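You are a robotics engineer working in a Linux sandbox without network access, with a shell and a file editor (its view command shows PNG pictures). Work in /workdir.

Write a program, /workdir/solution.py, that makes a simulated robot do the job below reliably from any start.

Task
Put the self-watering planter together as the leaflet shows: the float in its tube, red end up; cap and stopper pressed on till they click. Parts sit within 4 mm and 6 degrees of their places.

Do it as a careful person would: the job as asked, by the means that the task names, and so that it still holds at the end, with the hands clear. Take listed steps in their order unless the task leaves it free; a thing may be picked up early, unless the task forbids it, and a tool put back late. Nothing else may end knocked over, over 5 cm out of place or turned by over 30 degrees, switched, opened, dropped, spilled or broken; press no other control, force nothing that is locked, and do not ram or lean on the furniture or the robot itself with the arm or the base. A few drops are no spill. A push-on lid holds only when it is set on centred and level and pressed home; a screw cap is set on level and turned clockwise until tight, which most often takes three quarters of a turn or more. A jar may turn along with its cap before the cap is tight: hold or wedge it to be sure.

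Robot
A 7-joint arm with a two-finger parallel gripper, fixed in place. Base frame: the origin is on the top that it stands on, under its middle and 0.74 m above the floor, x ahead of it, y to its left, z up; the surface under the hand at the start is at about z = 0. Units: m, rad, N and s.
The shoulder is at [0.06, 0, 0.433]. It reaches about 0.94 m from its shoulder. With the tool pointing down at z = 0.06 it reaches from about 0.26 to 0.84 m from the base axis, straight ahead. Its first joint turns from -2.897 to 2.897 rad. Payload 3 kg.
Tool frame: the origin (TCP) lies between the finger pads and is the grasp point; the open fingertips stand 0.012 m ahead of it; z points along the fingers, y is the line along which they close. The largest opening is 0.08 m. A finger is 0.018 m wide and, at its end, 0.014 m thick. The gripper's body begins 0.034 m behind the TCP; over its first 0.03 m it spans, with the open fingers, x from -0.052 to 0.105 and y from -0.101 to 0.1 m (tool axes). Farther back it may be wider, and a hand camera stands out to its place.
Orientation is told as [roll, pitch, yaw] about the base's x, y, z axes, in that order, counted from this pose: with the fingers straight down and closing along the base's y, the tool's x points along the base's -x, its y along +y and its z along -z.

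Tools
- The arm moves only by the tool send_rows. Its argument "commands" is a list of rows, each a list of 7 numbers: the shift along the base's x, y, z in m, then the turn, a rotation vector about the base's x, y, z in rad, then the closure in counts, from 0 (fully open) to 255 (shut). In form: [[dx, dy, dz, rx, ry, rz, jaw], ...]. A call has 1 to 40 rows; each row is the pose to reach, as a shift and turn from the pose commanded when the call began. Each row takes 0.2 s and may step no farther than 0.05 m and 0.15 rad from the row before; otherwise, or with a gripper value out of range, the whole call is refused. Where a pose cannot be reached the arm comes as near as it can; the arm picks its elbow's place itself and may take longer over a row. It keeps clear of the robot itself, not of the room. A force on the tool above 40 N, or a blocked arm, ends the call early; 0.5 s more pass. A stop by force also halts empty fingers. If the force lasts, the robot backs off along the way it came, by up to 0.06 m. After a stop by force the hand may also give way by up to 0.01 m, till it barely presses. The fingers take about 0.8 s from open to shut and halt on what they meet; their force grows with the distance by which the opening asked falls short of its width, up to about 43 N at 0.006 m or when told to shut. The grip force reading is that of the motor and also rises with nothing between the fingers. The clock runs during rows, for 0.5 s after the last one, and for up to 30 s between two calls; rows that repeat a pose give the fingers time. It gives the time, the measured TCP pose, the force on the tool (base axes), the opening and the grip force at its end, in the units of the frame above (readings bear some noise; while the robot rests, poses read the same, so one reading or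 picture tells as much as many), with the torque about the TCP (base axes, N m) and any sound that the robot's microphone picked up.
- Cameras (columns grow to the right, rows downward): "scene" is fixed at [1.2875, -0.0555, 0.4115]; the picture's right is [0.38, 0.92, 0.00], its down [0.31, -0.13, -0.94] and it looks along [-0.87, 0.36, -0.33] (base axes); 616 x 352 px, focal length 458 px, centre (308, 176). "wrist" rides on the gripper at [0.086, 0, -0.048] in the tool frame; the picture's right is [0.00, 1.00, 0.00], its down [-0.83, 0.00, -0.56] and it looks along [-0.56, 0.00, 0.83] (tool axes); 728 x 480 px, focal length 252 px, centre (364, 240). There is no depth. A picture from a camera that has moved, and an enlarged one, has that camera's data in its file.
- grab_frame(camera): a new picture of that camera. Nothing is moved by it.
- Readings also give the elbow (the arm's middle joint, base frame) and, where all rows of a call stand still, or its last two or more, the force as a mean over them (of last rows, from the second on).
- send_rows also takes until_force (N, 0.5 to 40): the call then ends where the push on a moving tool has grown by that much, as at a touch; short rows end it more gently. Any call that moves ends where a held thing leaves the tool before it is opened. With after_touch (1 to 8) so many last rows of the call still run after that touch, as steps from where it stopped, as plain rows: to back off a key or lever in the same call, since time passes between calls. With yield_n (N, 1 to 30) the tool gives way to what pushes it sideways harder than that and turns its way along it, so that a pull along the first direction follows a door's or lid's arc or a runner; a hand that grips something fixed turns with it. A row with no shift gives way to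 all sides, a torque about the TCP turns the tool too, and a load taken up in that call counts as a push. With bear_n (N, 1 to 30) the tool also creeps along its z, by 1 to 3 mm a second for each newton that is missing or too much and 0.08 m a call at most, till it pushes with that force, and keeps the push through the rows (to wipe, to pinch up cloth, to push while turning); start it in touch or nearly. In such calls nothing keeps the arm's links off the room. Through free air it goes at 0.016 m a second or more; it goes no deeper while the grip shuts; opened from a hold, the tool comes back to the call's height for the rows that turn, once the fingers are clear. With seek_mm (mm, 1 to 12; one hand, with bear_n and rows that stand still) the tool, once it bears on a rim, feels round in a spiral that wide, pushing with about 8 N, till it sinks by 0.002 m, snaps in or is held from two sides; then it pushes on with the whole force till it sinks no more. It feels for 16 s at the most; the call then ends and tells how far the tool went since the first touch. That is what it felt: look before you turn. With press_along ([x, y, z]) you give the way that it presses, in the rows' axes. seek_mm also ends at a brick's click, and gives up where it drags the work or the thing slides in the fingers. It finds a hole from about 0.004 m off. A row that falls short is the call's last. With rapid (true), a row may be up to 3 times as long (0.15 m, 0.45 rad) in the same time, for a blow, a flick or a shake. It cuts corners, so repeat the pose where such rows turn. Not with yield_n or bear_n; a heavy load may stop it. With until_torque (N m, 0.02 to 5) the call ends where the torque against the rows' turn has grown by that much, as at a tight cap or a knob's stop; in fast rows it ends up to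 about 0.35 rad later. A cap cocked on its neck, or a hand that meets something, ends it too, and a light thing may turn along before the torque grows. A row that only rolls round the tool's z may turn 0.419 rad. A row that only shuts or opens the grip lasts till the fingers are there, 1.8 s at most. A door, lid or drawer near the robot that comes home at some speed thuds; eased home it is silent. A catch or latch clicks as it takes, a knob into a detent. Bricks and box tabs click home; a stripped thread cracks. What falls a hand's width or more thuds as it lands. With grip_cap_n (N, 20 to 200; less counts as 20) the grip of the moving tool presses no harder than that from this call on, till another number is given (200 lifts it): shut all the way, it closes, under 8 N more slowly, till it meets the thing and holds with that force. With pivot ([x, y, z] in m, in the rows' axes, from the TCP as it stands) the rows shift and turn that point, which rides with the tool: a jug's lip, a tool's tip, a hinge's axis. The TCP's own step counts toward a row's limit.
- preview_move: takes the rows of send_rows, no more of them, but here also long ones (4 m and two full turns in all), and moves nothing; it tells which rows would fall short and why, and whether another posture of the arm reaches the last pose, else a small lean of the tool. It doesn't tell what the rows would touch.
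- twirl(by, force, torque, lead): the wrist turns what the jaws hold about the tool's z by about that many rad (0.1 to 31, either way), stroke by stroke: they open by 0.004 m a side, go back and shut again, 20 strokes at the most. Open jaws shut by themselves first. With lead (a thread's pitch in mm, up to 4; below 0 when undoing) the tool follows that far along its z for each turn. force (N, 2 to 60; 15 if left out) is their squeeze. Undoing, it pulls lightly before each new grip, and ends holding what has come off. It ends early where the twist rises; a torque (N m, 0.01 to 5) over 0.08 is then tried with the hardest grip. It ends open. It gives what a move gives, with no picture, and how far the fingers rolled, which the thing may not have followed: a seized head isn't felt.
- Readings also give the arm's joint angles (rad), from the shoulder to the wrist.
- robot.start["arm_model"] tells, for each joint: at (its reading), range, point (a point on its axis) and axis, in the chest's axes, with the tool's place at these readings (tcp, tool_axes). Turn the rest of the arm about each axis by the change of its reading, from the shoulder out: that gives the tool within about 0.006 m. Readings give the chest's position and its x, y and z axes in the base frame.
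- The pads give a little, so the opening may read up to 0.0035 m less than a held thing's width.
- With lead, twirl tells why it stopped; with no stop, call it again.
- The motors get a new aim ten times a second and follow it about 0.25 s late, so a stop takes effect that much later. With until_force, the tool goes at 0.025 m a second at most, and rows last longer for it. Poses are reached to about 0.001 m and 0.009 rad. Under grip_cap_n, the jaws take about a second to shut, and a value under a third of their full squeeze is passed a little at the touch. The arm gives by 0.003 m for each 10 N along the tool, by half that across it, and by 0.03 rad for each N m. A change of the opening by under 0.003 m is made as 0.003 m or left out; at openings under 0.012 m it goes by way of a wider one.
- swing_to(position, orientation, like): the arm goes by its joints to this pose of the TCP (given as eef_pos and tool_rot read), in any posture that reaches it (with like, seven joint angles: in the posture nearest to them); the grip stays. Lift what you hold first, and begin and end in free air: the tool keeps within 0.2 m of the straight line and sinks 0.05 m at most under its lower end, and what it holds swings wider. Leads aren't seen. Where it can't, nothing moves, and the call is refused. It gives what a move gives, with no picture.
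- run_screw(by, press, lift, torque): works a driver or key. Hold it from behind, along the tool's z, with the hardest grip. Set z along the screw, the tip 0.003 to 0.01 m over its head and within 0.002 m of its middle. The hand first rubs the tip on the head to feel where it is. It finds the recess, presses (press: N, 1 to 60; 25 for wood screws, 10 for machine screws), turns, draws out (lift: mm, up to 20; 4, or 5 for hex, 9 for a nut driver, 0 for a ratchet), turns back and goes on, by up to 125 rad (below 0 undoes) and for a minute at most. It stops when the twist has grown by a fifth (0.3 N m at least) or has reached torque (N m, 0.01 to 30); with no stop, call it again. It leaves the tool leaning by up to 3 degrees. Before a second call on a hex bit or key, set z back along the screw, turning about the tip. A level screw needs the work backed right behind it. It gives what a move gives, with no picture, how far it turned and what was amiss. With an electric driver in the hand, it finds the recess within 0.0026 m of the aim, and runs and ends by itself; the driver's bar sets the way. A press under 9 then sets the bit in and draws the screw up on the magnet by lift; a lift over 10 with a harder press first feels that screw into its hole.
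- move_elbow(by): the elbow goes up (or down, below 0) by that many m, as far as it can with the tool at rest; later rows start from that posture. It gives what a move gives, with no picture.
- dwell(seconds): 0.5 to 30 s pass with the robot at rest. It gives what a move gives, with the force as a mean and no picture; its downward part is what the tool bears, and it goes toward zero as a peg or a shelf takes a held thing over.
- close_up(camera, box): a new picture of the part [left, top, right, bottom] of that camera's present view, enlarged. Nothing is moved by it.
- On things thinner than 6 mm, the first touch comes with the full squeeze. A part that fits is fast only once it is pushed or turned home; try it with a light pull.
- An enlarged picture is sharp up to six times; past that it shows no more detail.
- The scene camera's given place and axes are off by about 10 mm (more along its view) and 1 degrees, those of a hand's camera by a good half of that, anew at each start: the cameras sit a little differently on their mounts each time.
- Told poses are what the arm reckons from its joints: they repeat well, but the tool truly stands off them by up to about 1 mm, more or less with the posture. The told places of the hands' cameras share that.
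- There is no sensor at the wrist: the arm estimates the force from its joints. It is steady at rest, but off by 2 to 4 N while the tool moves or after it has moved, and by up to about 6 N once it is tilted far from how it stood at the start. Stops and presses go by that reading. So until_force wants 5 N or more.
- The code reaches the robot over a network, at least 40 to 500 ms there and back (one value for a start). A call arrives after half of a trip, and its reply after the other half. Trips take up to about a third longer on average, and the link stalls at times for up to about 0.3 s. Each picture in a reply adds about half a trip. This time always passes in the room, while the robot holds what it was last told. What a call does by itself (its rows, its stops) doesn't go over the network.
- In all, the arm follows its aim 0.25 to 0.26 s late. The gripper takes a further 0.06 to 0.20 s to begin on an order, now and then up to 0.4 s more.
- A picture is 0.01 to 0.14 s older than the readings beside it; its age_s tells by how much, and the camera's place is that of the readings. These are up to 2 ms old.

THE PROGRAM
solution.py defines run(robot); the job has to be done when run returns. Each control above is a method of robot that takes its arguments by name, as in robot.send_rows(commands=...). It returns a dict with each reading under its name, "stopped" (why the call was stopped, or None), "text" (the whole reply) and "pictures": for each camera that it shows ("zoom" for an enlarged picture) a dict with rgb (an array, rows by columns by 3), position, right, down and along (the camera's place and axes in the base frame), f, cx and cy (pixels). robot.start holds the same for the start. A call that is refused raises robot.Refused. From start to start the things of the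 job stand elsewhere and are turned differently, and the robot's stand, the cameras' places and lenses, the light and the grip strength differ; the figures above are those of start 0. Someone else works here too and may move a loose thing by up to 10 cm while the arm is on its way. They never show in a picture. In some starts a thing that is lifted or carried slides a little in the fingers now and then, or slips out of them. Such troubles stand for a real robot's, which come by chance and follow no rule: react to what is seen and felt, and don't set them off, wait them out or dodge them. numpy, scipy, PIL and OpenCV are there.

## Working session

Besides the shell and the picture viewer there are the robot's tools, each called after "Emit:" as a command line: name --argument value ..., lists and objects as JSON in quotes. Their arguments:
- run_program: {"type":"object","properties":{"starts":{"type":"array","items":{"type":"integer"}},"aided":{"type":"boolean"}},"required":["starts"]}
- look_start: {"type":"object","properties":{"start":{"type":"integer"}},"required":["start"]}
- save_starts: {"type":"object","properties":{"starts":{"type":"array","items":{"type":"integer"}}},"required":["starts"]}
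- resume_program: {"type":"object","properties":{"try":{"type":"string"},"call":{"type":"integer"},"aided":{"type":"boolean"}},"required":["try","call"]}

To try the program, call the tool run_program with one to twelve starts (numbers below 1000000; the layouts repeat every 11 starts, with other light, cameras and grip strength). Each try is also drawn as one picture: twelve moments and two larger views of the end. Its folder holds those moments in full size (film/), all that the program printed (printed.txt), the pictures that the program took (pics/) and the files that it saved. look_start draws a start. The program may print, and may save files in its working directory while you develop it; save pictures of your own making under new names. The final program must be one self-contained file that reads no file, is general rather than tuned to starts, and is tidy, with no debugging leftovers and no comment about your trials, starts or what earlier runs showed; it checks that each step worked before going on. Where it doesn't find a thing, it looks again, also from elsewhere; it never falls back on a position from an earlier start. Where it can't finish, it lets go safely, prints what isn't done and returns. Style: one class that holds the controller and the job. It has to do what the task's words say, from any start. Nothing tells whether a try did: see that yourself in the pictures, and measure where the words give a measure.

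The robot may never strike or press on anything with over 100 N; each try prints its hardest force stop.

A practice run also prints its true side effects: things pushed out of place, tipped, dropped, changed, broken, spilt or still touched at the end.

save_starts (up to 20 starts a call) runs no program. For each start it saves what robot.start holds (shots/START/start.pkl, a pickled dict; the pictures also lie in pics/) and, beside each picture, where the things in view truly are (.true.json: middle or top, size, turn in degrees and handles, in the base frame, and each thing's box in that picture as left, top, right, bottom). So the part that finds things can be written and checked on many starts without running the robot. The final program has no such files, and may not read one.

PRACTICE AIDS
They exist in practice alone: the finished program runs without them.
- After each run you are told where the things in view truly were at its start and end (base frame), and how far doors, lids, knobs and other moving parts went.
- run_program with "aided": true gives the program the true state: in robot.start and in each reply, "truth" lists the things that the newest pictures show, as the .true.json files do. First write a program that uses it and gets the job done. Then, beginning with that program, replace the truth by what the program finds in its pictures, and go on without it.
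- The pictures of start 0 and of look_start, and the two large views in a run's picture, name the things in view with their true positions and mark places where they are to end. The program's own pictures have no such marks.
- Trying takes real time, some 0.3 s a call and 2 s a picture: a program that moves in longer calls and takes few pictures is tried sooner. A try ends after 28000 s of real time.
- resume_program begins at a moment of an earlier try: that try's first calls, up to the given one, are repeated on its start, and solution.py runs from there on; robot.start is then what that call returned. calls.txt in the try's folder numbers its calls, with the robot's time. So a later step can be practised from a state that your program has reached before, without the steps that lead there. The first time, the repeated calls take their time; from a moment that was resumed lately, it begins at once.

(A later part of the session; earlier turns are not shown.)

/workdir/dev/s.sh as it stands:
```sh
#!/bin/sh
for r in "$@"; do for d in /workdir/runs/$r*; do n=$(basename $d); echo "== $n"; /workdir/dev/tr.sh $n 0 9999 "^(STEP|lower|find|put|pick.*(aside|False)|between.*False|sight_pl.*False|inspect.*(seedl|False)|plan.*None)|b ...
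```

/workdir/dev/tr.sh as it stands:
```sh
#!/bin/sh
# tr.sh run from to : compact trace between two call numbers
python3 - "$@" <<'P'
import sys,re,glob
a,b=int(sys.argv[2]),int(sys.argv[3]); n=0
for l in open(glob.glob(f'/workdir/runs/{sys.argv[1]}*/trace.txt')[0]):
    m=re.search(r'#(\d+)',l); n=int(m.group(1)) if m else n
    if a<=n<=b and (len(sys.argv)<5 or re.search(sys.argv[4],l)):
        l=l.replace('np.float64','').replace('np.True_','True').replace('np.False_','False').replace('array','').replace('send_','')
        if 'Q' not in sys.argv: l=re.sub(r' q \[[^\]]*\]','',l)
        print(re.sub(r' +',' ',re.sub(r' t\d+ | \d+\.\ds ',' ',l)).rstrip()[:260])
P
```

```bash
cd /workdir && sed -n 381,720p src/d_job.py
```

```text
                pairs.append((first, self.look()))
                views += pairs[-1]
                self.study(views, first)
            self.lowest = 0.0
            if count < 3:
                continue
            self.clutter = self.unexplained(pairs)
            if count == 3 or not any(item.missing for item in self.things):
                point = point if self.board.missing else self.board.place[:3, 3]
                for yaw in (1.6, 3.1):
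                    if self.hover_over(point, 0.3, azimuth(point) + yaw):
                        views.append(self.look())
                        self.study(views, views[-1])
                self.clutter = self.unexplained(pairs)
            if not any(item.missing for item in self.things):
                return

    def study(self, views, view):
        """Looks for the things still missing in a new view, and fits the camera's mount to all that is known."""
        for item in self.things:
            if item.missing and item.part not in (BOARD, TUBE):
                self.adopt(view, item, view.eye[:3, 3], 0.35)
        if self.board.missing and not self.float.missing and self.adopt(view, self.board, self.float.place[:3, 3], 0.15):
            self.board.place = min((self.board.place @ upright(0, 0, 0, flip) for flip in (0, np.pi)),
                                   key=lambda place: norm(apply(place, RACK[0]) - self.float.place[:3, 3]))
        if not self.board.missing:
            self.set_row(self.board.place)
            if self.tube.missing:
                self.adopt(view, self.tube, apply(self.board.place, TUBE_SOCKET), 0.015)
        known = [(item, [other for other in views if norm(other.eye[:3, 3] - item.place[:3, 3]) < 0.55] or [view])
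                 for item in self.things if not item.missing]
        for item, near in known:
            if item.part not in (TROUGH, BOARD, DECK):
                level = self.ground(item.place[:3, 3])
                item.place = settled(near[-1], item.part, item.place, min(level, 0.009))
        sightings = [entry for entry in known if entry[0].part in (DECK, STOPPER, CAP, BASKET) or len(known) < 5]
        if sightings:
            self.mount = calibrate(sightings, self.mount)
        for other in views:
            other.eye = other.told @ self.mount
        for item, near in known:
            item.place = align(near, item.part, item.place, (0.01, 0.01, 0, 0, 0, 0.05 * bool(item.part.symmetry)), 0.008)

    def unexplained(self, pairs):
        """The raised points in pairs of views that belong to no known thing, each with a column down to the table."""
        points = np.vstack([np.zeros((0, 3))] + [raised_points(*pair) for pair in pairs])
        known = np.vstack([ROBOT_SKIN] + [apply(item.place, item.part.skin) for item in self.things if not item.missing])
        points = points[cKDTree(known[:, :2]).query(points[:, :2])[0] > 0.04]
        columns = [points[points[:, 2] > drop] - drop * UP for drop in np.arange(0, 0.4, 0.025)]
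        return np.unique(np.round(np.vstack(columns) / 0.012), axis=0) * 0.012

    def find(self, item):
        """Looks for a loose thing, however it lies: from above its last place, then from round about."""
        if item.place is None:
            self.survey()
            return not item.missing
        kind, last = item.part, apply(item.place, item.part.middle) * [1, 1, 0]
        item.missing, self.lowest = True, 0.16
        for shift in ((0, 0), (0, -0.12), (0.14, 0), (-0.14, 0), (0, 0.1), (0, -0.26), (0.2, -0.2), (-0.2, -0.2)):
            point = last + self.row[:3, :2] @ shift
            if not self.hover_over(point, 0.3):
                continue
            views = [self.look()]
            found = [entry for rests in (standing(kind), *fallen(kind))
                     for entry in self.candidates(views[0], item, point, 0.16, rests)[:3] if entry[0] > 0.5 * kind.sure]
            if not found:
                continue
            point = apply(max(found, key=lambda entry: entry[0])[1], kind.middle)
            if self.hover_over(point, 0.24, self.pose[3] + np.pi / 2 * np.sign(azimuth(point) + 0.8 - self.pose[3]), 0.1):
                views.append(self.look())
            quality, place = max((locate(views, kind, place) for _, place in found), key=lambda entry: entry[0])
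            if quality > 0.85 * kind.sure:
                item.place, item.missing = place, False
                break
        self.lowest = 0.0
        return not item.missing

    def find_planter(self):
        """Measures the trough from above, by its deck once that is in; it looks farther where it was moved."""
        base = self.deck if self.deck.carrier else self.trough
        looks = base.part.seated
        for distance, yaw in ((0.25, None), (0.34, heading(base.place)), (0.3, heading(base.place) + np.pi)):
            if not self.hover_over(np.r_[base.place[:2, 3], 0.07], distance, yaw):
                continue
            view = self.uncovered(self.look())
            place = align([view], looks, base.place, (0.005, 0.005, 0, 0, 0, 0.03))
            found = [(support(view, looks, place), place)]
            if found[0][0] < 0.7:
                level = base.place[2, 3]
                found += [(quality, settled(view, looks, place, level)) for quality, place in
                          detect(view, looks, standing(looks), base.place[:3, 3], 0.14, lambda point: level)]
            quality, place = max(found, key=lambda entry: entry[0])
            if quality > 0.5:
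                place = place @ upright(0, 0, 0, np.pi * (abs(wrap(heading(place) - heading(base.place))) > np.pi / 2))
                self.shift_assembly(self.trough, place @ np.linalg.inv(base.place) @ self.trough.place)
                return True
        return False

    def uncovered(self, view):
        """The view, knowing what the load and the things built into the deck hide of it."""
        covers = [(item.place, item.part.bounds) for item in self.things if item.carrier and item is not self.deck]
        return screened(view, covers + ([(self.load_place(), self.held.part.bounds)] if self.held else []))

    def shift_assembly(self, base, place):
        """Puts a thing at a new place, along with all that is built into it."""
        change = place @ np.linalg.inv(base.place)
        for item in self.things:
            if item.carrier is base:
                self.shift_assembly(item, change @ item.place)
        base.place = place

    def sight_planter(self, view):
        """Refines the planter's place, by its deck once that is in; False where the view doesn't show it there."""
        base = self.deck if self.deck.carrier else self.trough
        view, looks = self.uncovered(view), base.part.seated
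        place = align([view], looks, base.place, (0.004, 0.004, 0, 0, 0, 0.02))
        line = outline(view, looks, place)
        seen = len(line.points) > 20 and support(view, looks, place) > 0.45 * min(1, line.share / 0.6)
        if base is self.trough:
            return seen and norm(place[:3, 3] - base.place[:3, 3]) < 0.006
        if seen:
            self.shift_assembly(base, place)
        return seen

    def sight_load(self, view):
        """Measures how the held thing lies: it may slide and swing between the pads, and turn about its own axis."""
        kind, tool, place = self.held.part, tool_frame(self.pose), self.load_place()
        forward = np.cross(tool[:3, 1], place[:3, 2])
        pivot = frame(tool[:3, 3], np.stack([forward, np.cross(place[:3, 2], forward), place[:3, 2]], 1))
        give = (0.002, 0.0005, 0.002, 0, 0.03, 0.03 * bool(kind.symmetry))
        fits = [align([view], kind, place, give, reach, pivot) for reach in (0.003, 0.012)]
        quality = [support(view, kind, fit) for fit in fits]
        self.grasp = np.linalg.inv(tool) @ fits[int(quality[1] > quality[0] + 0.05)]

    # ------------------------------------------------------------ handling

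    def pick(self, item, targets):
        """Takes a thing with a hold that suits one of the seats; returns that seat once the thing is lifted."""
        for _ in range(5):
            plans = ((target, self.plan(item, target)) for target in targets(item))
            target, hold = next((plan for plan in plans if plan[1]), (None, None))
            if hold is None:
                return None
            planned = item.place
            self.grip(hold.opening)
            if not self.follow(hold.route):
                continue
            if id(item) not in self.refresh(self.look()) and not item.carrier:
                if not self.find(item):
                    return None
                continue
            change = motion(item.part, planned, item.place)
            hover, pose, *lift = (pose_of(change @ tool_frame(step), step[3])
                                  for step in (hold.hover, hold.pose, *hold.lift))
            room = self.approaches(pose, self.bodies(hold.opening), self.obstacles(None, pose))[0]
            if norm((pose - hold.pose) * POSE_SCALE) > 0.012 or room < 0.0005 or not self.follow([hover]):
                continue
            if self.close_on(item, pose):
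                self.move(lift, 0.012)
                return target
            self.grip(hold.opening)
            self.move([shifted(self.pose, 0.055 * hold.way)], 0.015)
        return None

    def close_on(self, item, pose):
        """Goes down to a thing and shuts the fingers on it; False where they didn't get it."""
        self.move([pose], 0.004, until_force=7)
        if norm((self.pose - pose) * POSE_SCALE) > 0.004 or not self.between_fingers(item):
            return False
        self.grip(0)
        if abs(self.reading['finger_gap'] + 0.0015 - item.part.width) > 0.005:
            return False
        self.held, self.grasp = item, np.linalg.inv(tool_frame(self.pose)) @ item.place
        self.grasp[1, 3] -= apply(self.grasp, item.part.stances[0][1] * UP)[1]
        item.carrier = None
        return True

    def between_fingers(self, item):
        view = self.look()
        place = align([view], item.part, item.place, (0.002, 0.002, 0, 0, 0, 0.02 * bool(item.part.symmetry)), 0.003)
        return norm(place[:3, 3] - item.place[:3, 3]) < 0.004 and (
            contrast(view, item.part, place)[0] > 0.08 or support(view, item.part, place) > 0.3)

    def insert(self, target):
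        """Lowers the held thing into its seat and lets go of it there; False where it is still in the hand or lost."""
        item, carrier, sought, rounds = self.held, target.carrier, False, [7, len(FEELING_SPOTS)]
        for _ in range(6):
            release = self.bring_over(target)
            if not self.held or not rounds:
                return False
            if release is None:
                continue
            around = [apply(self.load_place(), corners(item.part.bounds))]
            around += [apply(self.trough.place, corners(TROUGH.bounds))] if carrier else []
            view = self.look(np.vstack(around))
            self.sight_load(view)
            if carrier and not self.sight_planter(view) and not sought:
                sought = True
                self.find_planter()
                continue
            places = [seat_place(target, release.spin + flip) for flip in (0, item.part.symmetry)]
            place = max(places, key=lambda option: np.trace(option @ np.linalg.inv(self.load_place())))
            home = pose_of(place @ np.linalg.inv(self.grasp), self.pose[3])
            if norm((home - release.pose)[3:]) > 0.15:
                continue
            if self.lower(target, home, release.drop, FEELING_SPOTS[:rounds.pop(0) if carrier else 1]):
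                item.place = frame((self.pose - home)[:3] * [1, 1, 0]) @ place
                self.let_go(release.opening, release.way)
                return True
            if self.held:
                self.move([np.r_[self.pose[:2], max(self.pose[2], release.hover[2]), self.pose[3:]]], 0.01)
        return False

    def bring_over(self, target):
        """Carries the held thing to just over its seat; returns the release that it is ready for."""
        releases = self.releases(self.held, self.grasp, target, self.pose[3])[:8] if self.held else []
        for release in releases:
            route = self.route_to(release.hover, [release.pose])
            if route:
                return release if self.follow(route) else None
        return None

    def lower(self, target, home, drop, spots):
        """Feels for the seat at spots round the aim; True once the load is home, or as near as it is to be let go."""
        self.clicked = False
        for spot in spots:
            aim = shifted(home, spot)
            above = shifted(aim, (target.depth + 0.004) * UP)
            level = max(self.pose[2], above[2])
            way = [np.r_[self.pose[:2], level, self.pose[3:]], np.r_[above[:2], level, above[3:]], above]
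            if not self.move(way, 0.01):
                return False
            self.move([above, shifted(aim, (drop or -0.003) * UP)], 0.0025, until_force=6)
            short = self.pose[2] - home[2] - drop
            if not self.held or short < (0.003 if target.carrier and not target.clicks else 0.005):
                return bool(self.held) and (not target.clicks or self.press(home[2]))
        return False

    def press(self, level):
        """Pushes the load down ever harder till it clicks, then takes the force off."""
        for force in (12, 20, 30):
            if self.held and not self.clicked:
                self.move([np.r_[self.pose[:2], level - 0.002 - 0.0004 * force, self.pose[3:]]], 0.001, until_force=force)
                if self.reading['wrist_force'][2] > 5:
                    self.send([shifted(self.pose, 0.0003 * self.reading['wrist_force'][2] * UP)])
        return bool(self.held) and self.clicked

    def let_go(self, opening, way):
        self.held = None
        self.grip(opening)
        self.move([shifted(self.pose, way * distance) for distance in (0.02, 0.07)], 0.012)

    def put_aside(self):
        """Frees the hand: on the bare table if it can, else by lowering its load till it touches."""
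        item = self.held
        for target in self.free_seats(item, self.load_place()):
            if self.held and self.insert(target):
                return
        if self.held:
            self.move([shifted(self.pose, -apply(self.load_place(), item.part.skin)[:, 2].min() * UP)], 0.005, until_force=6)
        if self.held:
            item.place, item.missing = self.load_place(), True
            self.let_go(item.part.width + 0.018, UP)

    def inspect(self, item, target):
        """Whether a thing is in its seat, as seen from where the hand is, or else from above."""
        looks, place = item.part.seated, seat_place(target)
        for attempt in range(3):
            if attempt and not self.hover_over(apply(place, item.part.bounds[0].sum(0) * UP), 0.17,
                                               self.pose[3] + np.pi / 2 * (attempt - 1), 0.4 / attempt):
                continue
            view = self.look()
            spins = np.arange(12) * np.pi / 12 if item.part is SEEDLING else [0]
            start = max((item.place @ upright(0, 0, 0, spin) for spin in spins),
                        key=lambda spun: contrast(view, looks, spun)[0])
            fit = align([view], looks, start, (0.002, 0.002, 0.0005, 0, 0, 0.1 * bool(looks.symmetry)), 0.003)
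            if support(view, looks, fit) > 0.35 and norm(fit[:3, 3] - place[:3, 3]) < 0.005:
                item.place = fit if looks.symmetry else item.place
                return True
        if self.find(item) and norm(item.place[:3, 3] - place[:3, 3]) > 0.005:
            return False
        item.place, item.missing = place, False
        return True

    def build_in(self, target):
        """One step of the leaflet: returns the thing that sits in the seat after it, or None."""
        item, placed, failed = None, 0, []
        for _ in range(10):
            if item is None:
                item = min((other for other in self.things if other.part is target.part and not other.carrier),
                           key=lambda other: (id(other) in failed, other.missing or norm(other.place[:2, 3])))
            goal = (not item.missing or self.find(item)) and self.pick(
                item, lambda item: [target, *([] if item.carrier else self.free_seats(item, item.place))])
            if not goal:
                if item.carrier or id(item) in failed:
                    break
                failed, item = [*failed, id(item)], None
            elif self.held and self.insert(goal) and goal is target and self.inspect(item, target):
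                item.carrier, placed = target.carrier, placed + 1
                if abs(askew(item, target)) < 0.075 or placed > 2:
                    break
            if self.held:
                self.put_aside()
        return item if item and item.carrier else None

    def assemble(self):
        """Takes the steps of the leaflet in their order, as far as they work; returns those that are left undone."""
        steps = [seat(DECK, self.trough, (0, 0, 0.058), 0.012),
                 seat(STOPPER, self.deck, (0, 0, 0.015), 0.009, clicks=True),
                 seat(TUBE, self.deck, (GAUGE_HOLE, 0, -0.048), 0.053),
                 seat(FLOAT, self.tube, (0, 0, 0.004), 0.1, (0.027, 0.045)),
                 seat(CAP, self.tube, (0, 0, 0.094), 0.01, clicks=True),
                 *(seat(BASKET, self.deck, (x, 0, -0.03), 0.035, (0, 0.003)) for x in BASKET_HOLES)]
        while steps:
            item = self.build_in(steps[0])
            if item is None:
                break
            if abs(askew(item, steps.pop(0))) > 0.1:
                print(f'Not done: a {item.part.name} is in its place, but is turned askew.')
            if item.part is BASKET:
                item.place = self.deck.place @ frame(local(self.deck.place, item.place[:3, 3]))
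                steps.append(seat(SEEDLING, item, (0, 0, 0.004), 0.042, (0, 0.0045)))
        return steps

    def run(self):
        self.survey()
        if self.trough.missing or not self.find_planter():
            print('Not done: the trough was not found, so nothing is assembled.')
            return
        if not self.board.missing and local(self.trough.place, self.board.place[:3, 3])[0] < 0:
            self.trough.place = self.trough.place @ upright(0, 0, 0, np.pi)
        for step in self.assemble()[:1]:
            print(f'Not done: the {step.part.name} is not in its place, nor is what follows it in the leaflet.')
        self.hover_over(self.trough.place[:3, 3], 0.36)


def run(robot):
    PlanterAssembler(robot).run()
```

```bash
cd /workdir && cat dev/trace.py dev/off.py; dev/s.sh 018
```

```text
# ---- development only
import pickle, time
_LOG=[]; _T={'truth':[]}
_N={'planter trough':'trough','planter deck':'deck','filler stopper':'stopper','gauge tube':'tube','gauge float':'float','gauge cap':'cap','net basket':'basket','seedling plug':'seedling','seedling board':'board'}
np.set_printoptions(precision=3,suppress=True,linewidth=200)
_F=open('trace.txt','w')
def _p(*a): print(*a,file=_F,flush=True)
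def _err(item,place=None):
    place=item.place if place is None else place
    if place is None: return 'None'
    c=apply(place,item.part.middle if item.part is not BOARD else [0,0,.018]); L=[t for t in _T['truth'] if _N.get(t['name'])==item.part.name]
    if not L: return '%s@%s'%(item.part.name,c)
    t=min(L,key=lambda t:norm(c-t['centre']))
    return '%s@%s err%s'%(item.part.name,c,((c-t['centre'])*1e3).round(1))+(' dyaw%.1f'%np.degrees(wrap(heading(place)-np.radians(t['yaw']),item.part.symmetry)) if item.part.symmetry else '')+' tilt%.1f/%s'%(np.degrees(tilt(place)),t['tilt'])
class _Proxy:
    def __init__(s,r): s._r=r; s.start=r.start; s.Refused=r.Refused; s.n=0
    def __getattr__(s,name):
        def f(**k):
            s.n+=1
            try: r=getattr(s._r,name)(**k)
            except s._r.Refused as e: _p('   #%d REFUSED'%s.n,name,str(e)[:200]); raise
            if r.get('truth') and r.get('pictures'): _T['truth']=r['truth']
            A=_T.get('A')
            if name=='preview_move':
                if r.get('would fall short'): _p('   #%d preview %d rows:'%(s.n,len(k['commands'])),str(r['would fall short'])[:130])
            elif name in('grab_frame','close_up'):
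                _LOG.append(dict(tag='c%d'%s.n,pics={k:dict(p,rgb=cv2.imencode('.jpg',p['rgb'],[1,97])[1].tobytes()) for k,p in r['pictures'].items()},gains=A.gains,pos=A.reading['eef_pos'],rot=A.reading['tool_rot'],gap=A.reading['finger_gap'],truth=_T['truth'],mount=A.mount,grasp=A.grasp,held=A.held and A.held.part.name,places=[(t.part.name,t.place) for t in A.things]))
            else:
                _p('   #%d t%.0f %s'%(s.n,r['time'],name[:5]),np.array(r['eef_pos']),np.array(r['tool_rot'][::-1]).round(2),'gap',r['finger_gap'],'F',r['wrist_force'],'q',np.array(r['joint angles']).round(1),k.get('until_force',''),r.get('heard') or '',(r['stopped'] or '').replace('the force on the tool changed by as much as was asked','touch').split(';')[0][11:120],(r['text'][:300] if 'seek_mm' in k else ''))
            return r
        return f
def _wrap(name,show):
    f=getattr(PlanterAssembler,name)
    def g(self,*a,**k):
        t0=time.process_time(); r=f(self,*a,**k)
        _p(name,'#%d'%self.robot.n,'%.1fs'%(time.process_time()-t0),show(self,r,*a)); return r
    setattr(PlanterAssembler,name,g)
_wrap('study',lambda s,r,*a:(s.mount[:3,3]*1e3).round(1).tolist()+[t.part.name for t in s.things if t.missing])
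_wrap('survey',lambda s,r:'\n   '+'\n   '.join(_err(t) for t in s.things))
_wrap('plan',lambda s,r,i,t:(i.part.name,r and (r.pose,round(r.opening,3),r.way,round(r.cost,2))))
_wrap('refresh',lambda s,r,v:[t.part.name for t in s.things if id(t) in r])
_wrap('find',lambda s,r,i:(r,_err(i)))
_wrap('pick',lambda s,r,i,t:(bool(r),i.part.name,'aside' if r and not r.carrier else ''))
_wrap('find_planter',lambda s,r:(r,_err(s.trough)))
_wrap('put_aside',lambda s,r:'')
_wrap('between_fingers',lambda s,r,i:(r,_err(i)))
_wrap('sight_load',lambda s,r,v:(_err(s.held,tool_frame(s.pose)@s.grasp),round(support(v,s.held.part,tool_frame(s.pose)@s.grasp),2)))
_wrap('sight_planter',lambda s,r,v:(r,_err(s.deck if s.deck.carrier else s.trough)))
_wrap('insert',lambda s,r,t:(r,t.part.name))
_wrap('lower',lambda s,r,t,h,d,sp:(r,t.part.name,((s.pose-h)[:3]*1e3).round(1),round(d*1e3),h[3:].round(2)))
_wrap('inspect',lambda s,r,i,t:(r,_err(i),(local(t.carrier.place@t.offset,i.place[:3,3])*1e3).round(1)))
for _n in globals().get('_MORE',()): _wrap(_n,lambda s,r,*a:str(r)[:60])
_send=PlanterAssembler.send
def _send2(s,poses,**o):
    r=_send(s,poses,**o)
    if not s.reading['stopped']: _p('      off',((s.pose-poses[-1])*1e3).round(1).tolist())
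    return r
PlanterAssembler.send=_send2
_PARTS={p.name:p for p in (TROUGH,BOARD,DECK,STOPPER,TUBE,FLOAT,CAP,BASKET,SEEDLING)}
_build=PlanterAssembler.build_in; _T['done']=[]; _T['skip']=[]
def _build2(s,target):
    if _T['skip']:
        i=_T['skip'].pop(0); _T['done'].append(i); return s.things[i]
    ids=[id(t) for t in s.things]
    st={k:v for k,v in vars(s).items() if k not in('robot','things','trough','deck','stopper','cap','float','board','tube','held')}
    pickle.dump(dict(st=st,things=[(t.place,t.carrier and ids.index(id(t.carrier)),t.missing) for t in s.things],done=_T['done'],pics=_T['pics']),open('state_%d.pkl'%s.robot.n,'wb'))
    _p('STEP #%d'%s.robot.n,target.part.name)
    r=_build(s,target)
    if r: _T['done'].append(ids.index(id(r)))
    return r
PlanterAssembler.build_in=_build2
def run(robot):
    P=_Proxy(robot); S=None
    if robot.start['time']>1:
        path=open('/workdir/dev/resume.txt').read().strip(); S=pickle.load(open(path,'rb')); P.n=int(path.split('_')[-1][:-4])
        P.start=dict(robot.start,pictures=S['pics'])
    _T['pics']={'wrist':P.start['pictures']['wrist']}
    A=_T['A']=PlanterAssembler(P)
    if S:
        vars(A).update(S['st']); _T['skip']=list(S['done'])
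        for t,(p,c,m) in zip(A.things,S['things']): t.place,t.carrier,t.missing=p,None if c is None else A.things[c],m
        A.survey=lambda:vars(A).pop('survey'); A.find_planter=lambda:bool(vars(A).pop('find_planter'))
    try: A.run()
    finally: pickle.dump(_LOG,open('log.pkl','wb'))
import sys; sys.path.insert(0,'/workdir/dev')
from lib import *
class Fake:
    class Refused(Exception): pass
    def preview_move(s,**k): return {}
def state(run,n):
    S=pickle.load(open(glob.glob(f'/workdir/runs/{run}*/state_{n}.pkl')[0],'rb'))
    R=Fake(); R.start=dict(S['st']['reading'],pictures=S['pics']); A=PlanterAssembler(R); vars(A).update(S['st'])
    for t,(p,c,m) in zip(A.things,S['things']): t.place,t.carrier,t.missing=p,None if c is None else A.things[c],m
    return A
== 018_start10
planter[-0.5 -2.5 -0. ] dyaw0.4 #27deck: sight_planter #39 False trough err[-0.5 -2.5 -0. ] dyaw0.4 planter[ 0.3 -0.7 -0. ] dyaw0.6 sight_planter #45 False trough err[ 0.3 -0.7 -0. ] dyaw0.6 [ 0.3 -0.2 0.2] #50stopper: [-0.1 -0.6 -1.5] #69tube: [ 0.2 0.3 -1.4] #86float: [ 0.1 -0. 31. ] #103cap: [-0.5 1. -0.3] #127basket: plan #127 basket None pick #136  basket aside [ 0.7 -0.4 -0.7] plan #143 basket None pick #152  basket aside [ 0.6 -0.5 -0.5] plan #159 basket None pick #168  basket aside [ 0.4 0.1 -0.8] plan #175 basket None pick #184  basket aside [ 0.6 -0.2 -0.7] plan #191 basket None pick #200  basket aside [ 0.8 0. -0.4] plan #207 basket None pick #216  basket aside [ 0.5 0.9 -0.6] plan #223 basket None pick #232  basket aside [ 1. 0.2 -0.4] plan #239 basket None pick #248  basket aside [ 0.7 0.2 -0.9] plan #255 basket None pick #264  basket aside [ 0.3 -0.2 -0.5] plan #271 basket None pick #280  basket aside [ 1.3 0.8 -0.5] 
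Not done: the basket is not in its place, nor is what follows it in the leaflet.
== 018_start2
planter[-0.4 0. -0.1] dyaw0.3 #27deck: sight_planter #39 False trough err[-0.4 0. -0.1] dyaw0.3 planter[ 1.7 -0.6 -0.1] dyaw-0.3 sight_planter #45 False trough err[ 1.7 -0.6 -0.1] dyaw-0.3 [-0.6 1.9 0.2] #56stopper: [-0.3 0.4 -1.9] #76tube: [ 0.5 0.3 -1.8] #93float: [-0.1 -0.2 30.3] #110cap: [ 0.4 0.1 -0.8] #128basket: plan #128 basket None pick #137  basket aside [ 0.2 0.7 -1. ] plan #144 basket None pick #153  basket aside [-0.7 -0.3 -0.9] plan #160 basket None pick #169  basket aside [ 0. -0.1 -0.9] plan #176 basket None pick #185  basket aside [ 0.2 0.7 -0.9] plan #192 basket None pick #201  basket aside [-0.1 -0.6 -1. ] plan #208 basket None pick #217  basket aside [ 0.3 0.8 -0.7] plan #224 basket None pick #233  basket aside [ 0.2 -1. -1.1] plan #240 basket None pick #249  basket aside [ 0.4 -0.4 -1.3] plan #256 basket None pick #265  basket aside [-0.4 0.5 -1.2] plan #272 basket None pick #281  basket aside [-0.5 0.5 -1.2] 
Not done: the basket is not in its place, nor is what follows it in the leaflet.
== 018_start3
planter[ 0.5 -2.1 -0.1] dyaw-0.3 #27deck: [0.8 1. 0.6] #44stopper: [-0.3 -0.1 -1.7] #63tube: [ 0.6 0.9 -1. ] #80float: [-0. -0.3 30.9] #97cap: [ 0.9 0.3 -0.9] #115basket: [ 0.1 -0.3 -0.2] #132basket: [-0.3 0.5 -1. ] #149seedling: [0.5 0.3 0.4] inspect #166  seedling err[-1.2 0.1 0.7] dyaw-0.6 [-1. -1. -0.3] #166seedling: [-0.1 0.8 4.5] inspect #184  seedling err[ 0. -0.7 0.8] dyaw0.1 [ 0.1 0.6 -0.2] 
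== 018_start5
planter[-0.2 -0.7 -0. ] dyaw0.0 #27deck: sight_planter #39 False trough err[-0.2 -0.7 -0. ] dyaw0.0 planter[ 1.8 -1.9 -0. ] dyaw0.6 sight_planter #45 False trough err[ 1.8 -1.9 -0. ] dyaw0.6 [-1.5 -0.3 2.4] #58stopper: [ 1.1 3.5 -3.3] #84tube: [ 0.5 0.8 -0.2] #101float: [-0.2 -0.1 30.8] #118cap: [ 0.3 -0.2 -0.9] #136basket: [ 0.5 -0.3 -0.9] #153basket: [ 0. -0.2 -1.1] #170seedling: [-0.2 -0.4 -0.3] inspect #187  seedling err[-1.1 0.7 0.5] dyaw-0.5 [-1.5 -1.8 -0.3] #187seedling: [ 0. -0.6 4.7] inspect #205  seedling err[-1.3 -0.3 0.7] dyaw-0.3 [-0.3 0.3 -0.2] 
== 018_start6
planter[-0.9 -0.7 0. ] dyaw-0.1 #27deck: [ 0.8 -0.2 0.2] #44stopper: [-0.3 0.4 -2.3] #63tube: [ 0.2 0. -0.9] #80float: [ 0.5 0.3 31.1] #97cap: [ 0.5 -0.4 0.3] #114basket: #125 [0.533 0.309 0.164] [ 0.79 0.12 -0. ] gap 0.0 F [-0.6 -0.7 0.5] row 4: the held thing left the tool find #131  basket err[-1.1 0. 0. ] [-0.6 0.1 -1. ] #148basket: sight_planter #160 False deck err[-0.9 0.4 0.4] dyaw-0.5 planter[-0.7 -1.5 0. ] dyaw0.2 [-0.6 0.2 -1. ] #171seedling: [ 0.5 -0.2 0.5] inspect #188  seedling err[-1.2 -1. 0.5] dyaw0.6 [ 0.6 -0.3 -0.1] #188seedling: #199 [0.735 0.31 0.205] [ 2.23 0. -0. ] gap 0.0 F [1.1 0.8 -2.0] row 7: the held thing left the tool find #205  seedling err[-0.9 -0.3 -0.2] dyaw1.0 tilt84.0/84 plan #205 seedling None pick #214  seedling aside [ 0.1 0.2 -0.4] #232 [0.343 0.277 0.206] [ 2.29 0. -0. ] gap 0.0059 F [1.9 0.9 -1.1] row 22: the held thing left the tool find #262  seedling err[-2.8 0.9 0.3] dyaw0.4 tilt3.2/0 find #302 False seedling err[-1.8 1.9 0.3] dyaw1.4 tilt3.2/0 pick #302 False seedling find #338 False seedling err[-1.8 1.9 0.3] dyaw1.4 tilt3.2/0 
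Not done: the seedling is not in its place, nor is what follows it in the leaflet.
== 018_start9
planter[ 1. -1.1 0. ] dyaw0.2 #27deck: sight_planter #39 False trough err[ 1. -1.1 0. ] dyaw0.2 planter[ 0.7 -0.3 0. ] dyaw0.3 [-0.1 -0.1 0.3] #50stopper: [-0.1 -0.1 -1.5] #69tube: [ 0.4 0. -0.5] #86float: [-0.4 0.6 30.9] #103cap: sight_planter #115 False deck err[ 1. -0.2 0.5] dyaw0.2 planter[ 0.4 -0.8 0. ] dyaw0.2 sight_planter #121 False deck err[ 0.7 -0.6 0.5] dyaw0.2 [-0.1 -0.2 -1.2] #127basket: #138 [0.635 0.314 0.171] [ 0.65 -0.12 0. ] gap 0.0 F [1.2 -0.6 -0.5] row 5: the held thing left the tool find #144  basket err[1. 0.2 0. ] [ 0.2 -0.8 -1.7] #161basket: [-0.3 0.2 -2. ] #178seedling: [ 0.3 0.2 -0.4] inspect #195  seedling err[-0. 1.2 0.4] dyaw0.3 [-1. 2.1 -0.3] #195seedling: [0. 0.4 4.4] inspect #217  seedling err[ 1.2 -0.1 0.6] dyaw0.1 [-0.4 0.4 -0.2] 
```

```bash
cd /workdir && cat src/c_vision.py; cat dev/lib.py dev/show.py
```

```text
# ---------------------------------------------------------------- vision

# How much a pixel looks like a colour, from its log(red/green), log(blue/green) and brightness.
COLOURS = {
    'teal': lambda r, b, v: ramp(r, -0.04, -0.2) * ramp(b, 0.33, 0.22) * ramp(b, -0.3, -0.18),
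    'clay': lambda r, b, v: ramp(r + 0.35 * b, 0.05, 0.12) * ramp(r - b, 0.25, 0.5) * ramp(r, 0.85, 0.7),
    'wood': lambda r, b, v: ramp(r - b, 0.08, 0.2) * ramp(r, 0.3, 0.24) * ramp(r, -0.04, 0.02),
    'blue': lambda r, b, v: ramp(r, -0.2, -0.45) * ramp(b, 0.15, 0.3),
    'green': lambda r, b, v: ramp(r, -0.04, -0.16) * ramp(b, -0.1, -0.24),
    'red': lambda r, b, v: ramp(r, 0.5, 0.9),
    'pink': lambda r, b, v: ramp(r + b, 0.08, 0.25),
    'black': lambda r, b, v: ramp(v, 85, 45) * ramp(abs(r - b), 0.45, 0.2) * ramp(abs(r), 0.3, 0.15),
    'rubber': lambda r, b, v: ramp(v, 110, 70),
    'soil': lambda r, b, v: ramp(r + 0.35 * b, 0.09, 0.17) * ramp(r + b, -0.32, -0.16) * ramp(v, 115, 75),
    'smoke': lambda r, b, v: ramp(b - r, -0.2, 0.0) * ramp(b - r, 0.35, 0.22) * ramp(v, 45, 70),
}


def colour_cast(rgb):
    """The gains that make the nearly grey pixels of a picture grey."""
    pixels = rgb[::4, ::4].reshape(-1, 3) + 1.0
    grey = pixels[(np.ptp(pixels, axis=1) < 0.22 * pixels.max(1)) & (pixels.min(1) > 70)]
    return 1 / np.median(grey / grey.mean(1, keepdims=True), axis=0)


def make_view(picture, gains, mount):
    """A picture with its camera; told is the camera's given frame, eye the corrected one."""
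    axes = np.stack([picture['right'], picture['down'], picture['along']], 1)
    told = frame(picture['position'], Rotation.from_matrix(axes).as_matrix())
    exposure = np.clip(165 / np.percentile(picture['rgb'][::4, ::4].mean(-1), 85), 1, 2)
    height, width = picture['rgb'].shape[:2]
    return SimpleNamespace(rgb=(picture['rgb'] * gains * exposure).astype(np.float32), told=told, eye=told @ mount,
                           f=picture['f'], centre=np.array([picture['cx'], picture['cy']]) - 0.5, maps={},
                           grain=np.sqrt(max(1.0, picture['f'] / 252)), depth=np.full((height // 4, width // 4), 9.0))


def screened(view, bodies):
    """The view, knowing what the bodies (frame, boxes) hide from it."""
    rows, columns = view.depth.shape
    directions = rays(view, np.stack(np.meshgrid(np.arange(columns), np.arange(rows)), -1) * 4 + 1.5)
    depth = np.full(view.depth.shape, 9.0)
    for place, boxes in bodies:
        start, along = local(place, view.eye[:3, 3]), directions @ place[:3, :3] + 1e-9
        for middle, half in boxes:
            a, b = (middle - half - start) / along, (middle + half - start) / along
            enter, leave = np.minimum(a, b).max(-1), np.maximum(a, b).min(-1)
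            depth = np.minimum(depth, np.where((enter < leave) & (enter > 0), enter, 9.0))
    return SimpleNamespace(**{**vars(view), 'depth': np.minimum(view.depth, cv2.erode(depth, np.ones((3, 3))))})


def rays(view, pixels):
    slope = (pixels - view.centre) / view.f
    return np.concatenate([slope, np.ones_like(slope[..., :1])], -1) @ view.eye[:3, :3].T


def project(view, points):
    seen = local(view.eye, points)
    return view.centre + view.f * seen[..., :2] / np.maximum(seen[..., 2:], 0.005)


def in_sight(view, points):
    pixels, depth = project(view, points), local(view.eye, points)[..., 2]
    limit = np.array(view.rgb.shape[1::-1])
    cell = (np.clip(pixels, 0, limit - 1) // 4).astype(int)
    inside = ((pixels > 5) & (pixels < limit - 6)).all(-1)
    return inside & (depth > 0.02) & (depth < view.depth[cell[..., 1], cell[..., 0]])


def sample(image, pixels):
    flat = pixels.reshape(-1, 2).astype(np.float32)
    padded = np.resize(flat, (len(flat) // 1024 + 1, 1024, 2))
    values = cv2.remap(image, padded, None, cv2.INTER_LINEAR, borderMode=cv2.BORDER_REPLICATE)
    return values.reshape(-1, *image.shape[2:])[:len(flat)].reshape(*pixels.shape[:-1], *image.shape[2:])


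def likeness(view, colour):
    if not view.maps:
        smooth = cv2.GaussianBlur(view.rgb, (0, 0), 0.6 * view.grain)
        log = np.log(smooth + 6)
        view.maps['tones'] = log[..., 0] - log[..., 1], log[..., 2] - log[..., 1], smooth.mean(-1)
    if colour not in view.maps:
        view.maps[colour] = COLOURS[colour](*view.maps['tones']).astype(np.float32)
    return view.maps[colour]


def polygon_sides(polygon):
    """Length and outward normal of each side."""
    sides = np.roll(polygon, -1, 0) - polygon
    lengths = norm(sides) + 1e-9
    normals = sides[:, ::-1] * [1, -1] / lengths[:, None]
    return lengths, normals * np.sign(((polygon - polygon.mean(0)) * normals).sum())


def within(polygon, pixels):
    return ((pixels[:, None] - polygon) * polygon_sides(polygon)[1]).sum(-1).max(1) < 0.5


def outline(view, looks, place, count=140):
    """A silhouette as far as it is in sight: its points, their outward normals in the picture and their colours."""
    loops = []
    for solid, colour in looks.solids:
        points = apply(place, solid)
        hull = cv2.convexHull(project(view, points).astype(np.float32), returnPoints=False)[:, 0]
        loops.append((points[hull], colour, None))
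    covers = [project(view, loop[0]) for loop in loops]
    for rims in looks.holes:
        for rim, other in (rims, rims[::-1]):
            loops.append((apply(place, rim), looks.colour, project(view, apply(place, other))))
    spacing = sum(polygon_sides(cover)[0].sum() for cover in covers) / count
    out = []
    for index, (loop, colour, opening) in enumerate(loops):
        lengths, normals = polygon_sides(project(view, loop))
        ends = np.cumsum(lengths)
        along = np.arange(spacing / 2, ends[-1], spacing)
        side = np.searchsorted(ends, along)
        share = ((ends[side] - along) / lengths[side])[:, None]
        points, normals = loop[side] * share + np.roll(loop, -1, 0)[side] * (1 - share), normals[side]
        pixels, keep = project(view, points), np.ones(len(side), bool)
        for other, cover in enumerate(covers):
            if other != (index if opening is None else 0) and loops[other][1] != 'clear':
                keep &= ~within(cover, pixels)
        if opening is not None:
            keep, normals = keep & within(opening, pixels), -normals
        if looks.sunk and index == 0:
            keep &= ((project(view, points + 0.007 * UP) - pixels) * normals).sum(1) > 0
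        out.append((points[keep], normals[keep], np.full(keep.sum(), colour)))
    points, normals, colours = (np.concatenate(column) for column in zip(*out))
    seen = in_sight(view, points)
    return SimpleNamespace(points=points[seen], normals=normals[seen], colours=colours[seen],
                           share=seen.sum() / max(len(seen), 1))


def find_edges(view, line, reach):
    """How far (pixels) the picture's edge lies from each point of an outline, up to reach (m); nan where none shows."""
    unit = view.grain / 2
    steps = int(max(reach * view.f / np.median(local(view.eye, line.points)[:, 2]) / unit, 3)) + 6
    offsets = np.arange(-steps, steps + 1) * unit
    pixels = project(view, line.points)[:, None] + offsets[:, None] * line.normals[:, None]
    sideways = 3 * unit * line.normals[:, None, ::-1] * [1, -1]
    profile = sum(sample(view.rgb, pixels + k * sideways) for k in (-1, 0, 1)) / 3
    slope = norm(profile[:, 8:-4] - profile[:, 4:-8])
    change = np.ones_like(slope)
    for colour in set(line.colours) - {'clear'}:
        like = sample(likeness(view, colour), pixels[line.colours == colour])
        change[line.colours == colour] = (like[:, :-12] + like[:, 2:-10] - like[:, 12:] - like[:, 10:-2]) / 2
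    offsets = offsets[6:-6]
    peak = np.zeros(slope.shape, bool)
    peak[:, 1:-1] = (slope[:, 1:-1] >= slope[:, :-2]) & (slope[:, 1:-1] > slope[:, 2:])
    merit = (peak & (change > 0.3) & (slope > 7)) * change * np.sqrt(slope) * (1 - 0.5 * abs(offsets) / offsets[-1])
    rows, best = np.arange(len(slope)), np.clip(merit.argmax(1), 1, len(offsets) - 2)
    before, at, after = (slope[rows, best + k] for k in (-1, 0, 1))
    fine = 0.5 * (before - after) / np.minimum(before - 2 * at + after, -1e-6)
    return np.where(merit.max(1) > 0, offsets[best] + unit * fine, np.nan)


def support(view, looks, place):
    """The share of a silhouette that the picture bears out; it counts less where little of it is in sight."""
    line = outline(view, looks, place)
    own = line.colours != 'clear'
    if own.sum() < 12:
        return 0.0
    slack = max(view.grain, 0.001 * view.f / local(view.eye, place[:3, 3])[2])
    return np.mean(abs(find_edges(view, line, 0.0012)[own]) < slack) * min(1, line.share / 0.6)


def edge_terms(view, looks, place, reach):
    """Misfits of an outline, the points they belong to, and how a shift of each point changes its misfit."""
    line = outline(view, looks, place)
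    if len(line.points) < 10:
        return np.zeros(0), np.zeros((0, 3)), np.zeros((0, 3))
    misfit = find_edges(view, line, reach)
    found = np.isfinite(misfit)
    seen, normals = local(view.eye, line.points[found]), line.normals[found]
    gradient = np.c_[normals, -(normals * seen[:, :2]).sum(1) / seen[:, 2]] * view.f / seen[:, 2:]
    return misfit[found] / view.grain, line.points[found], gradient @ view.eye[:3, :3].T / view.grain


def motion_terms(points, gradient, pivot):
    gradient = gradient @ pivot[:3, :3]
    return np.c_[gradient, np.cross(local(pivot, points), gradient)]


def nudged(place, pivot, step):
    return pivot @ frame(step[:3], turn(step[3:])) @ np.linalg.inv(pivot) @ place


def robust_step(terms, misfit, give, moved, scale):
    """One reweighted least-squares step; give is how far each unknown is expected to stray from where it began."""
    terms, step = terms * give, np.zeros(len(give))
    for _ in range(5):
        weighted = terms.T / (1 + ((misfit - terms @ step) / scale) ** 2)
        step = np.linalg.solve(weighted @ terms + np.eye(len(give)), weighted @ misfit - moved / (give + 1e-12))
    return step * give


def align(views, looks, place, give, reach=0.004, pivot=None):
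    """Moves a silhouette onto the edges in the views, by shifts and turns in the pivot's frame."""
    pivot = upright(*apply(place, looks.middle)) if pivot is None else pivot
    if looks.name != 'seedling':
        return pulled(views, looks, place, give, reach, pivot)
    fits = (pulled(views, looks, place @ upright(0, 0, 0, flip), give, reach, pivot) for flip in (0, np.pi))
    return max(fits, key=lambda fit: sum(support(view, looks, fit) for view in views))


def pulled(views, looks, place, give, reach, pivot):
    give, moved = np.array(give, float), np.zeros(6)
    for share in (1, 0.7, 0.4, 0.2, 0.1):
        terms = [edge_terms(view, looks, place, reach * share) for view in views]
        misfit, points, gradient = map(np.concatenate, zip(*terms))
        if len(misfit) > 10:
            step = robust_step(motion_terms(points, gradient, pivot), misfit, give, moved,
                               max(0.4, np.median(abs(misfit))))
            place, moved = nudged(place, pivot, step), moved + step
    return place


def contrast(view, looks, place, shifts=np.zeros((1, 3)), colours=None):
    """How much more a silhouette has its colours inside than outside, for each shift of it."""
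    line = outline(view, looks, place, 60)
    margin = 0.8 * search_step(looks) * line.normals @ view.eye[:3, :2].T
    total, seen = np.zeros(len(shifts)), np.zeros(len(shifts))
    for colour in set(line.colours) & (colours or COLOURS.keys()):
        like, own = likeness(view, colour), line.colours == colour
        points = shifts[:, None] + line.points[own]
        step = sample(like, project(view, points - margin[own])) - sample(like, project(view, points + margin[own]))
        visible = in_sight(view, points)
        total, seen = total + (step * visible).sum(1), seen + visible.sum(1)
    return total / np.maximum(seen, max(12, 0.6 * (line.colours == looks.colour).sum() / max(line.share, 0.01)))


def search_step(looks):
    return np.clip(np.sort(looks.size)[1] / 10, 0.002, 0.008)


def matches(view, looks, rests, near, radius):
    """The places whose silhouettes suit the picture's colours best; rests are the ways to lie at x = y = 0."""
    like, step = likeness(view, looks.colour), search_step(looks)
    line = np.arange(-radius, radius + step, step)
    grid = np.stack(np.meshgrid(near[0] + line, near[1] + line, [0.0]), -1).reshape(-1, 3)
    grid = grid[(abs(project(view, grid + rests[0][2, 3] * UP) - view.centre) < 1.3 * view.centre).all(1)]
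    core = looks.solids[0][0]
    core = (0.8 * core + 0.2 * core.mean(0))[::len(core) // 12 + 1]
    found = []
    for rest in rests:
        filled = sample(like, project(view, grid[:, None] + apply(rest, core))).mean(1)
        cells = grid[np.argsort(-filled)[:min((filled > 0.4).sum(), 5000)]]
        tiles = np.unique(cells // max(0.08, looks.size[0]), axis=0, return_inverse=True)[1].ravel()
        for tile in np.unique(tiles):
            group = cells[tiles == tile]
            scores = contrast(view, looks, frame(group.mean(0)) @ rest, group - group.mean(0), {looks.colour})
            found += [(scores[k], frame(group[k]) @ rest) for k in np.argsort(-scores)[:40] if scores[k] > 0.25]
    best = []
    for _, place in sorted(found, key=lambda entry: -entry[0]):
        if len(best) < 5 and all(norm(apply(place, core.mean(0)) - apply(other, core.mean(0))) > 6 * step
                                 for other in best):
            best.append(place)
    return best


def settled(view, looks, place, level):
    """A place moved along the line of sight till its origin is at that level."""
    ray = apply(place, looks.solids[0][0].mean(0)) - view.eye[:3, 3]
    return frame(ray * (level - place[2, 3]) / ray[2]) @ place


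def detect(view, looks, rests, near, radius, ground=lambda point: 0.0):
    """(support, place) of whatever resembles a part, the best first; ground gives the level under a point."""
    found = []
    for place in matches(view, looks, [frame(ground(near) * UP) @ rest for rest in rests], near, radius):
        place = settled(view, looks, place, place[2, 3] + ground(place[:3, 3]) - ground(near))
        if looks.symmetry and looks.size[0] < 1.2 * looks.size[1]:
            place = max((place @ upright(0, 0, 0, spin) for spin in np.arange(12) * np.pi / 12),
                        key=lambda spun: contrast(view, looks, spun)[0])
        give = (0.01, 0.01, 0.008 * (looks.size[0] > 0.1), 0, 0, 0.2 if looks.symmetry or tilt(place) > 0.5 else 0)
        fits = [align([view], looks, place @ upright(0, 0, 0, flip), give, max(0.004, 0.04 * looks.size[0]))
                for flip in ((0, np.pi) if looks.holes else (0,))]
        place = max(fits, key=lambda fit: contrast(view, looks, fit)[0])
        found.append((support(view, looks, place), place))
    return sorted(found, key=lambda entry: -entry[0])


def locate(views, looks, place):
    """(support, place) of a find that is fitted to several views: as it is thought to rest, or else freely."""
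    spin = 0.1 if looks.symmetry or tilt(place) > 0.5 else 0
    resting = align(views, looks, place, (0.005, 0.005, 0, 0, 0, spin), 0.006)
    free = align(views, looks, place, (0.01, 0.01, 0.01, 0.15, 0.15, spin), 0.015)
    quality = [np.mean([support(view, looks, fit) for view in views]) for fit in (resting, free)]
    return (quality[1] - 0.1, free) if quality[1] - 0.1 > quality[0] else (quality[0], resting)


def pad_terms(view, reach):
    """The misfits of the open pads' tips and outer edges, and how a motion of the camera changes them."""
    bare = SimpleNamespace(**{**vars(view), 'depth': view.depth + 9})
    misfit, points, gradient = edge_terms(bare, OPEN_PADS, view.tool, reach)
    crisp = (abs(local(view.tool, points)) > PAD_CORNER - [-1, 1e-5, 1e-5]).any(1)
    return misfit[crisp], -motion_terms(points, gradient, view.eye)[crisp]


def calibrate(sightings, mount):
    """Fits the camera's mount to the open fingers and to things, with their places; sightings are (thing, its views)."""
    give = np.concatenate([[0.005] * 3, [0.01] * 3] + [
        [0.01, 0.01, 0.0001, 0, 0, 0.05 if thing.part.symmetry else 0] for thing, _ in sightings])
    moved = np.zeros(len(give))
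    for reach in (0.012, 0.008, 0.005, 0.003, 0.002, 0.001, 0.001):
        terms, misfits = [], []
        for index, (thing, views) in enumerate(sightings, 1):
            for view in views:
                view.eye = view.told @ mount
                misfit, points, gradient = edge_terms(view, thing.part, thing.place, reach)
                rows = np.zeros((len(misfit), len(give)))
                rows[:, :6] = -motion_terms(points, gradient, view.eye)
                rows[:, 6 * index:6 * index + 6] = motion_terms(points, gradient, thing.place)
                terms.append(rows)
                misfits.append(misfit)
        for misfit, rows in (pad_terms(view, reach) for view in sightings[0][1]):
            terms.append(np.pad(rows, ((0, 0), (0, len(give) - 6))))
            misfits.append(misfit)
        misfit = np.concatenate(misfits)
        step = robust_step(np.vstack(terms), misfit, give, moved, max(0.5, 1.5 * np.median(abs(misfit))))
        moved += step
        mount = mount @ frame(step[:3], turn(step[3:6]))
        for (thing, _), own in zip(sightings, step[6:].reshape(-1, 6)):
            thing.place = nudged(thing.place, thing.place, own)
    return mount


def raised_points(first, second):
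    """Points of textured things that stand above the table, from two views side by side."""
    greys = [np.clip(view.rgb.mean(-1), 0, 255).astype(np.uint8) for view in (first, second)]
    clear = [cv2.resize((view.depth > 8).astype(np.uint8), greys[0].shape[::-1]) for view in (first, second)]
    sift = cv2.SIFT_create(contrastThreshold=0.015, edgeThreshold=15)
    (spots_a, marks_a), (spots_b, marks_b) = map(sift.detectAndCompute, greys, clear)
    if min(len(spots_a), len(spots_b)) < 2 or norm(second.eye[:3, 3] - first.eye[:3, 3]) < 0.03:
        return np.zeros((0, 3))
    pairs = [a for a, b in cv2.BFMatcher().knnMatch(marks_a, marks_b, k=2) if a.distance < 0.75 * b.distance]
    ray_a = rays(first, np.reshape([spots_a[pair.queryIdx].pt for pair in pairs], (-1, 2)))
    ray_b = rays(second, np.reshape([spots_b[pair.trainIdx].pt for pair in pairs], (-1, 2)))
    base, across = second.eye[:3, 3] - first.eye[:3, 3], np.cross(ray_a, ray_b)
    depth = (np.cross(base, ray_b) * across).sum(1) / (norm(across) ** 2 + 1e-12)
    miss = abs(across @ base) / (norm(across) + 1e-12)
    points = first.eye[:3, 3] + depth[:, None] * ray_a
    points = points[(depth > 0.1) & (depth < 0.7) & (miss < 0.006 * depth) & (points[:, 2] > 0.02)]
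    return points[cKDTree(points).query_ball_point(points, 0.03, return_length=True) > 3]
import pickle,glob,sys,time,os,json
src=''.join(open(f).read() for f in sorted(glob.glob('/workdir/src/*.py')))
exec(compile(src,'/workdir/v/all.py','exec'),globals()); open('/workdir/v/all.py','w').write(src)
np.set_printoptions(precision=3,suppress=True,linewidth=170)
NAMES={'planter trough':TROUGH,'planter deck':DECK,'filler stopper':STOPPER,'gauge tube':TUBE,'gauge float':FLOAT,'gauge cap':CAP,'net basket':BASKET,'seedling plug':SEEDLING,'seedling board':BOARD}
PARTS={p.name:p for p in NAMES.values()}
def load(run,mount=None,tags=None):
    L=pickle.load(open(glob.glob(f'/workdir/runs/{run}*/log.pkl')[0],'rb')); out={}; gains=None
    for e in L:
        p=e['pics'].get('zoom') or e['pics'].get('wrist')
        if p is None or 'scene' in e['pics']: continue
        if gains is None and 'gains' not in e: gains=colour_cast(p['rgb'])
        if tags and e['tag'] not in tags: continue
        if isinstance(p['rgb'],bytes): p['rgb']=cv2.imdecode(np.frombuffer(p['rgb'],'u1'),1)
        T=frame(e['pos'],Rotation.from_euler('xyz',e['rot']).as_matrix()@FINGERS_DOWN)
        v=screened(make_view(p,e.get('gains',gains),e['mount'] if mount is None else mount),[(T,finger_boxes(e['gap'])),(np.eye(4),[MOUNTING_PLATE,POLE])]); v.truth=e['truth']; v.tool=T; v.gap=e['gap']; v.e=e
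        tag=e['tag']
        while tag in out: tag+="'"
        out[tag]=v
    return out
def true_places(v,part):
    return [upright(t['centre'][0],t['centre'][1],t['foot_top_z'][0],np.radians(t['yaw'])) for t in v.truth if NAMES.get(t['name']) is part]
def draw(v,items,im=None):
    im=np.ascontiguousarray(np.clip(v.rgb,0,255).astype('u1')) if im is None else im
    for part,place in items:
        for u in project(v,outline(v,part,place).points): cv2.circle(im,tuple(np.round(u*16).astype(int).tolist()),int(10*v.grain),(255,0,255),-1,cv2.LINE_AA,4)
    return im
def fit(i,w=728,h=480):
    s=min(w/i.shape[1],h/i.shape[0]); i=cv2.resize(i,None,fx=s,fy=s,interpolation=cv2.INTER_AREA)[:h,:w]; o=np.zeros((h,w,3),'u1'); o[:i.shape[0],:i.shape[1]]=i; return o
def sheet(ims,cols,scale=1,out='/workdir/v/a.png'):
    ims=[fit(i,int(728*scale),int(480*scale)) for i in ims]
    while len(ims)%cols: ims.append(ims[0]*0)
    cv2.imwrite(out,np.vstack([np.hstack(ims[i:i+cols]) for i in range(0,len(ims),cols)])[:,:,::-1])
exec(open('/workdir/dev/lib.py').read())
# show.py run cols scale call...   (outlines as believed before the picture)
run,cols,scale=sys.argv[1],int(sys.argv[2]),float(sys.argv[3]); tags=['c'+t for t in sys.argv[4:]]
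V=load(run,tags=tags); ims=[]
for t in tags:
    v=V[t]; e=v.e
    items=[(PARTS[n],p) for n,p in e['places'] if p is not None and n!='board' and local(v.eye,p[:3,3])[2]>0.03]
    if e['held']: items.append((PARTS[e['held']],v.tool@e['grasp']))
    im=draw(v,[] if os.environ.get('RAW') else items); cv2.putText(im,t,(5,25),0,0.8,(255,0,0),2); ims.append(im)
sheet(ims,cols,scale)
```

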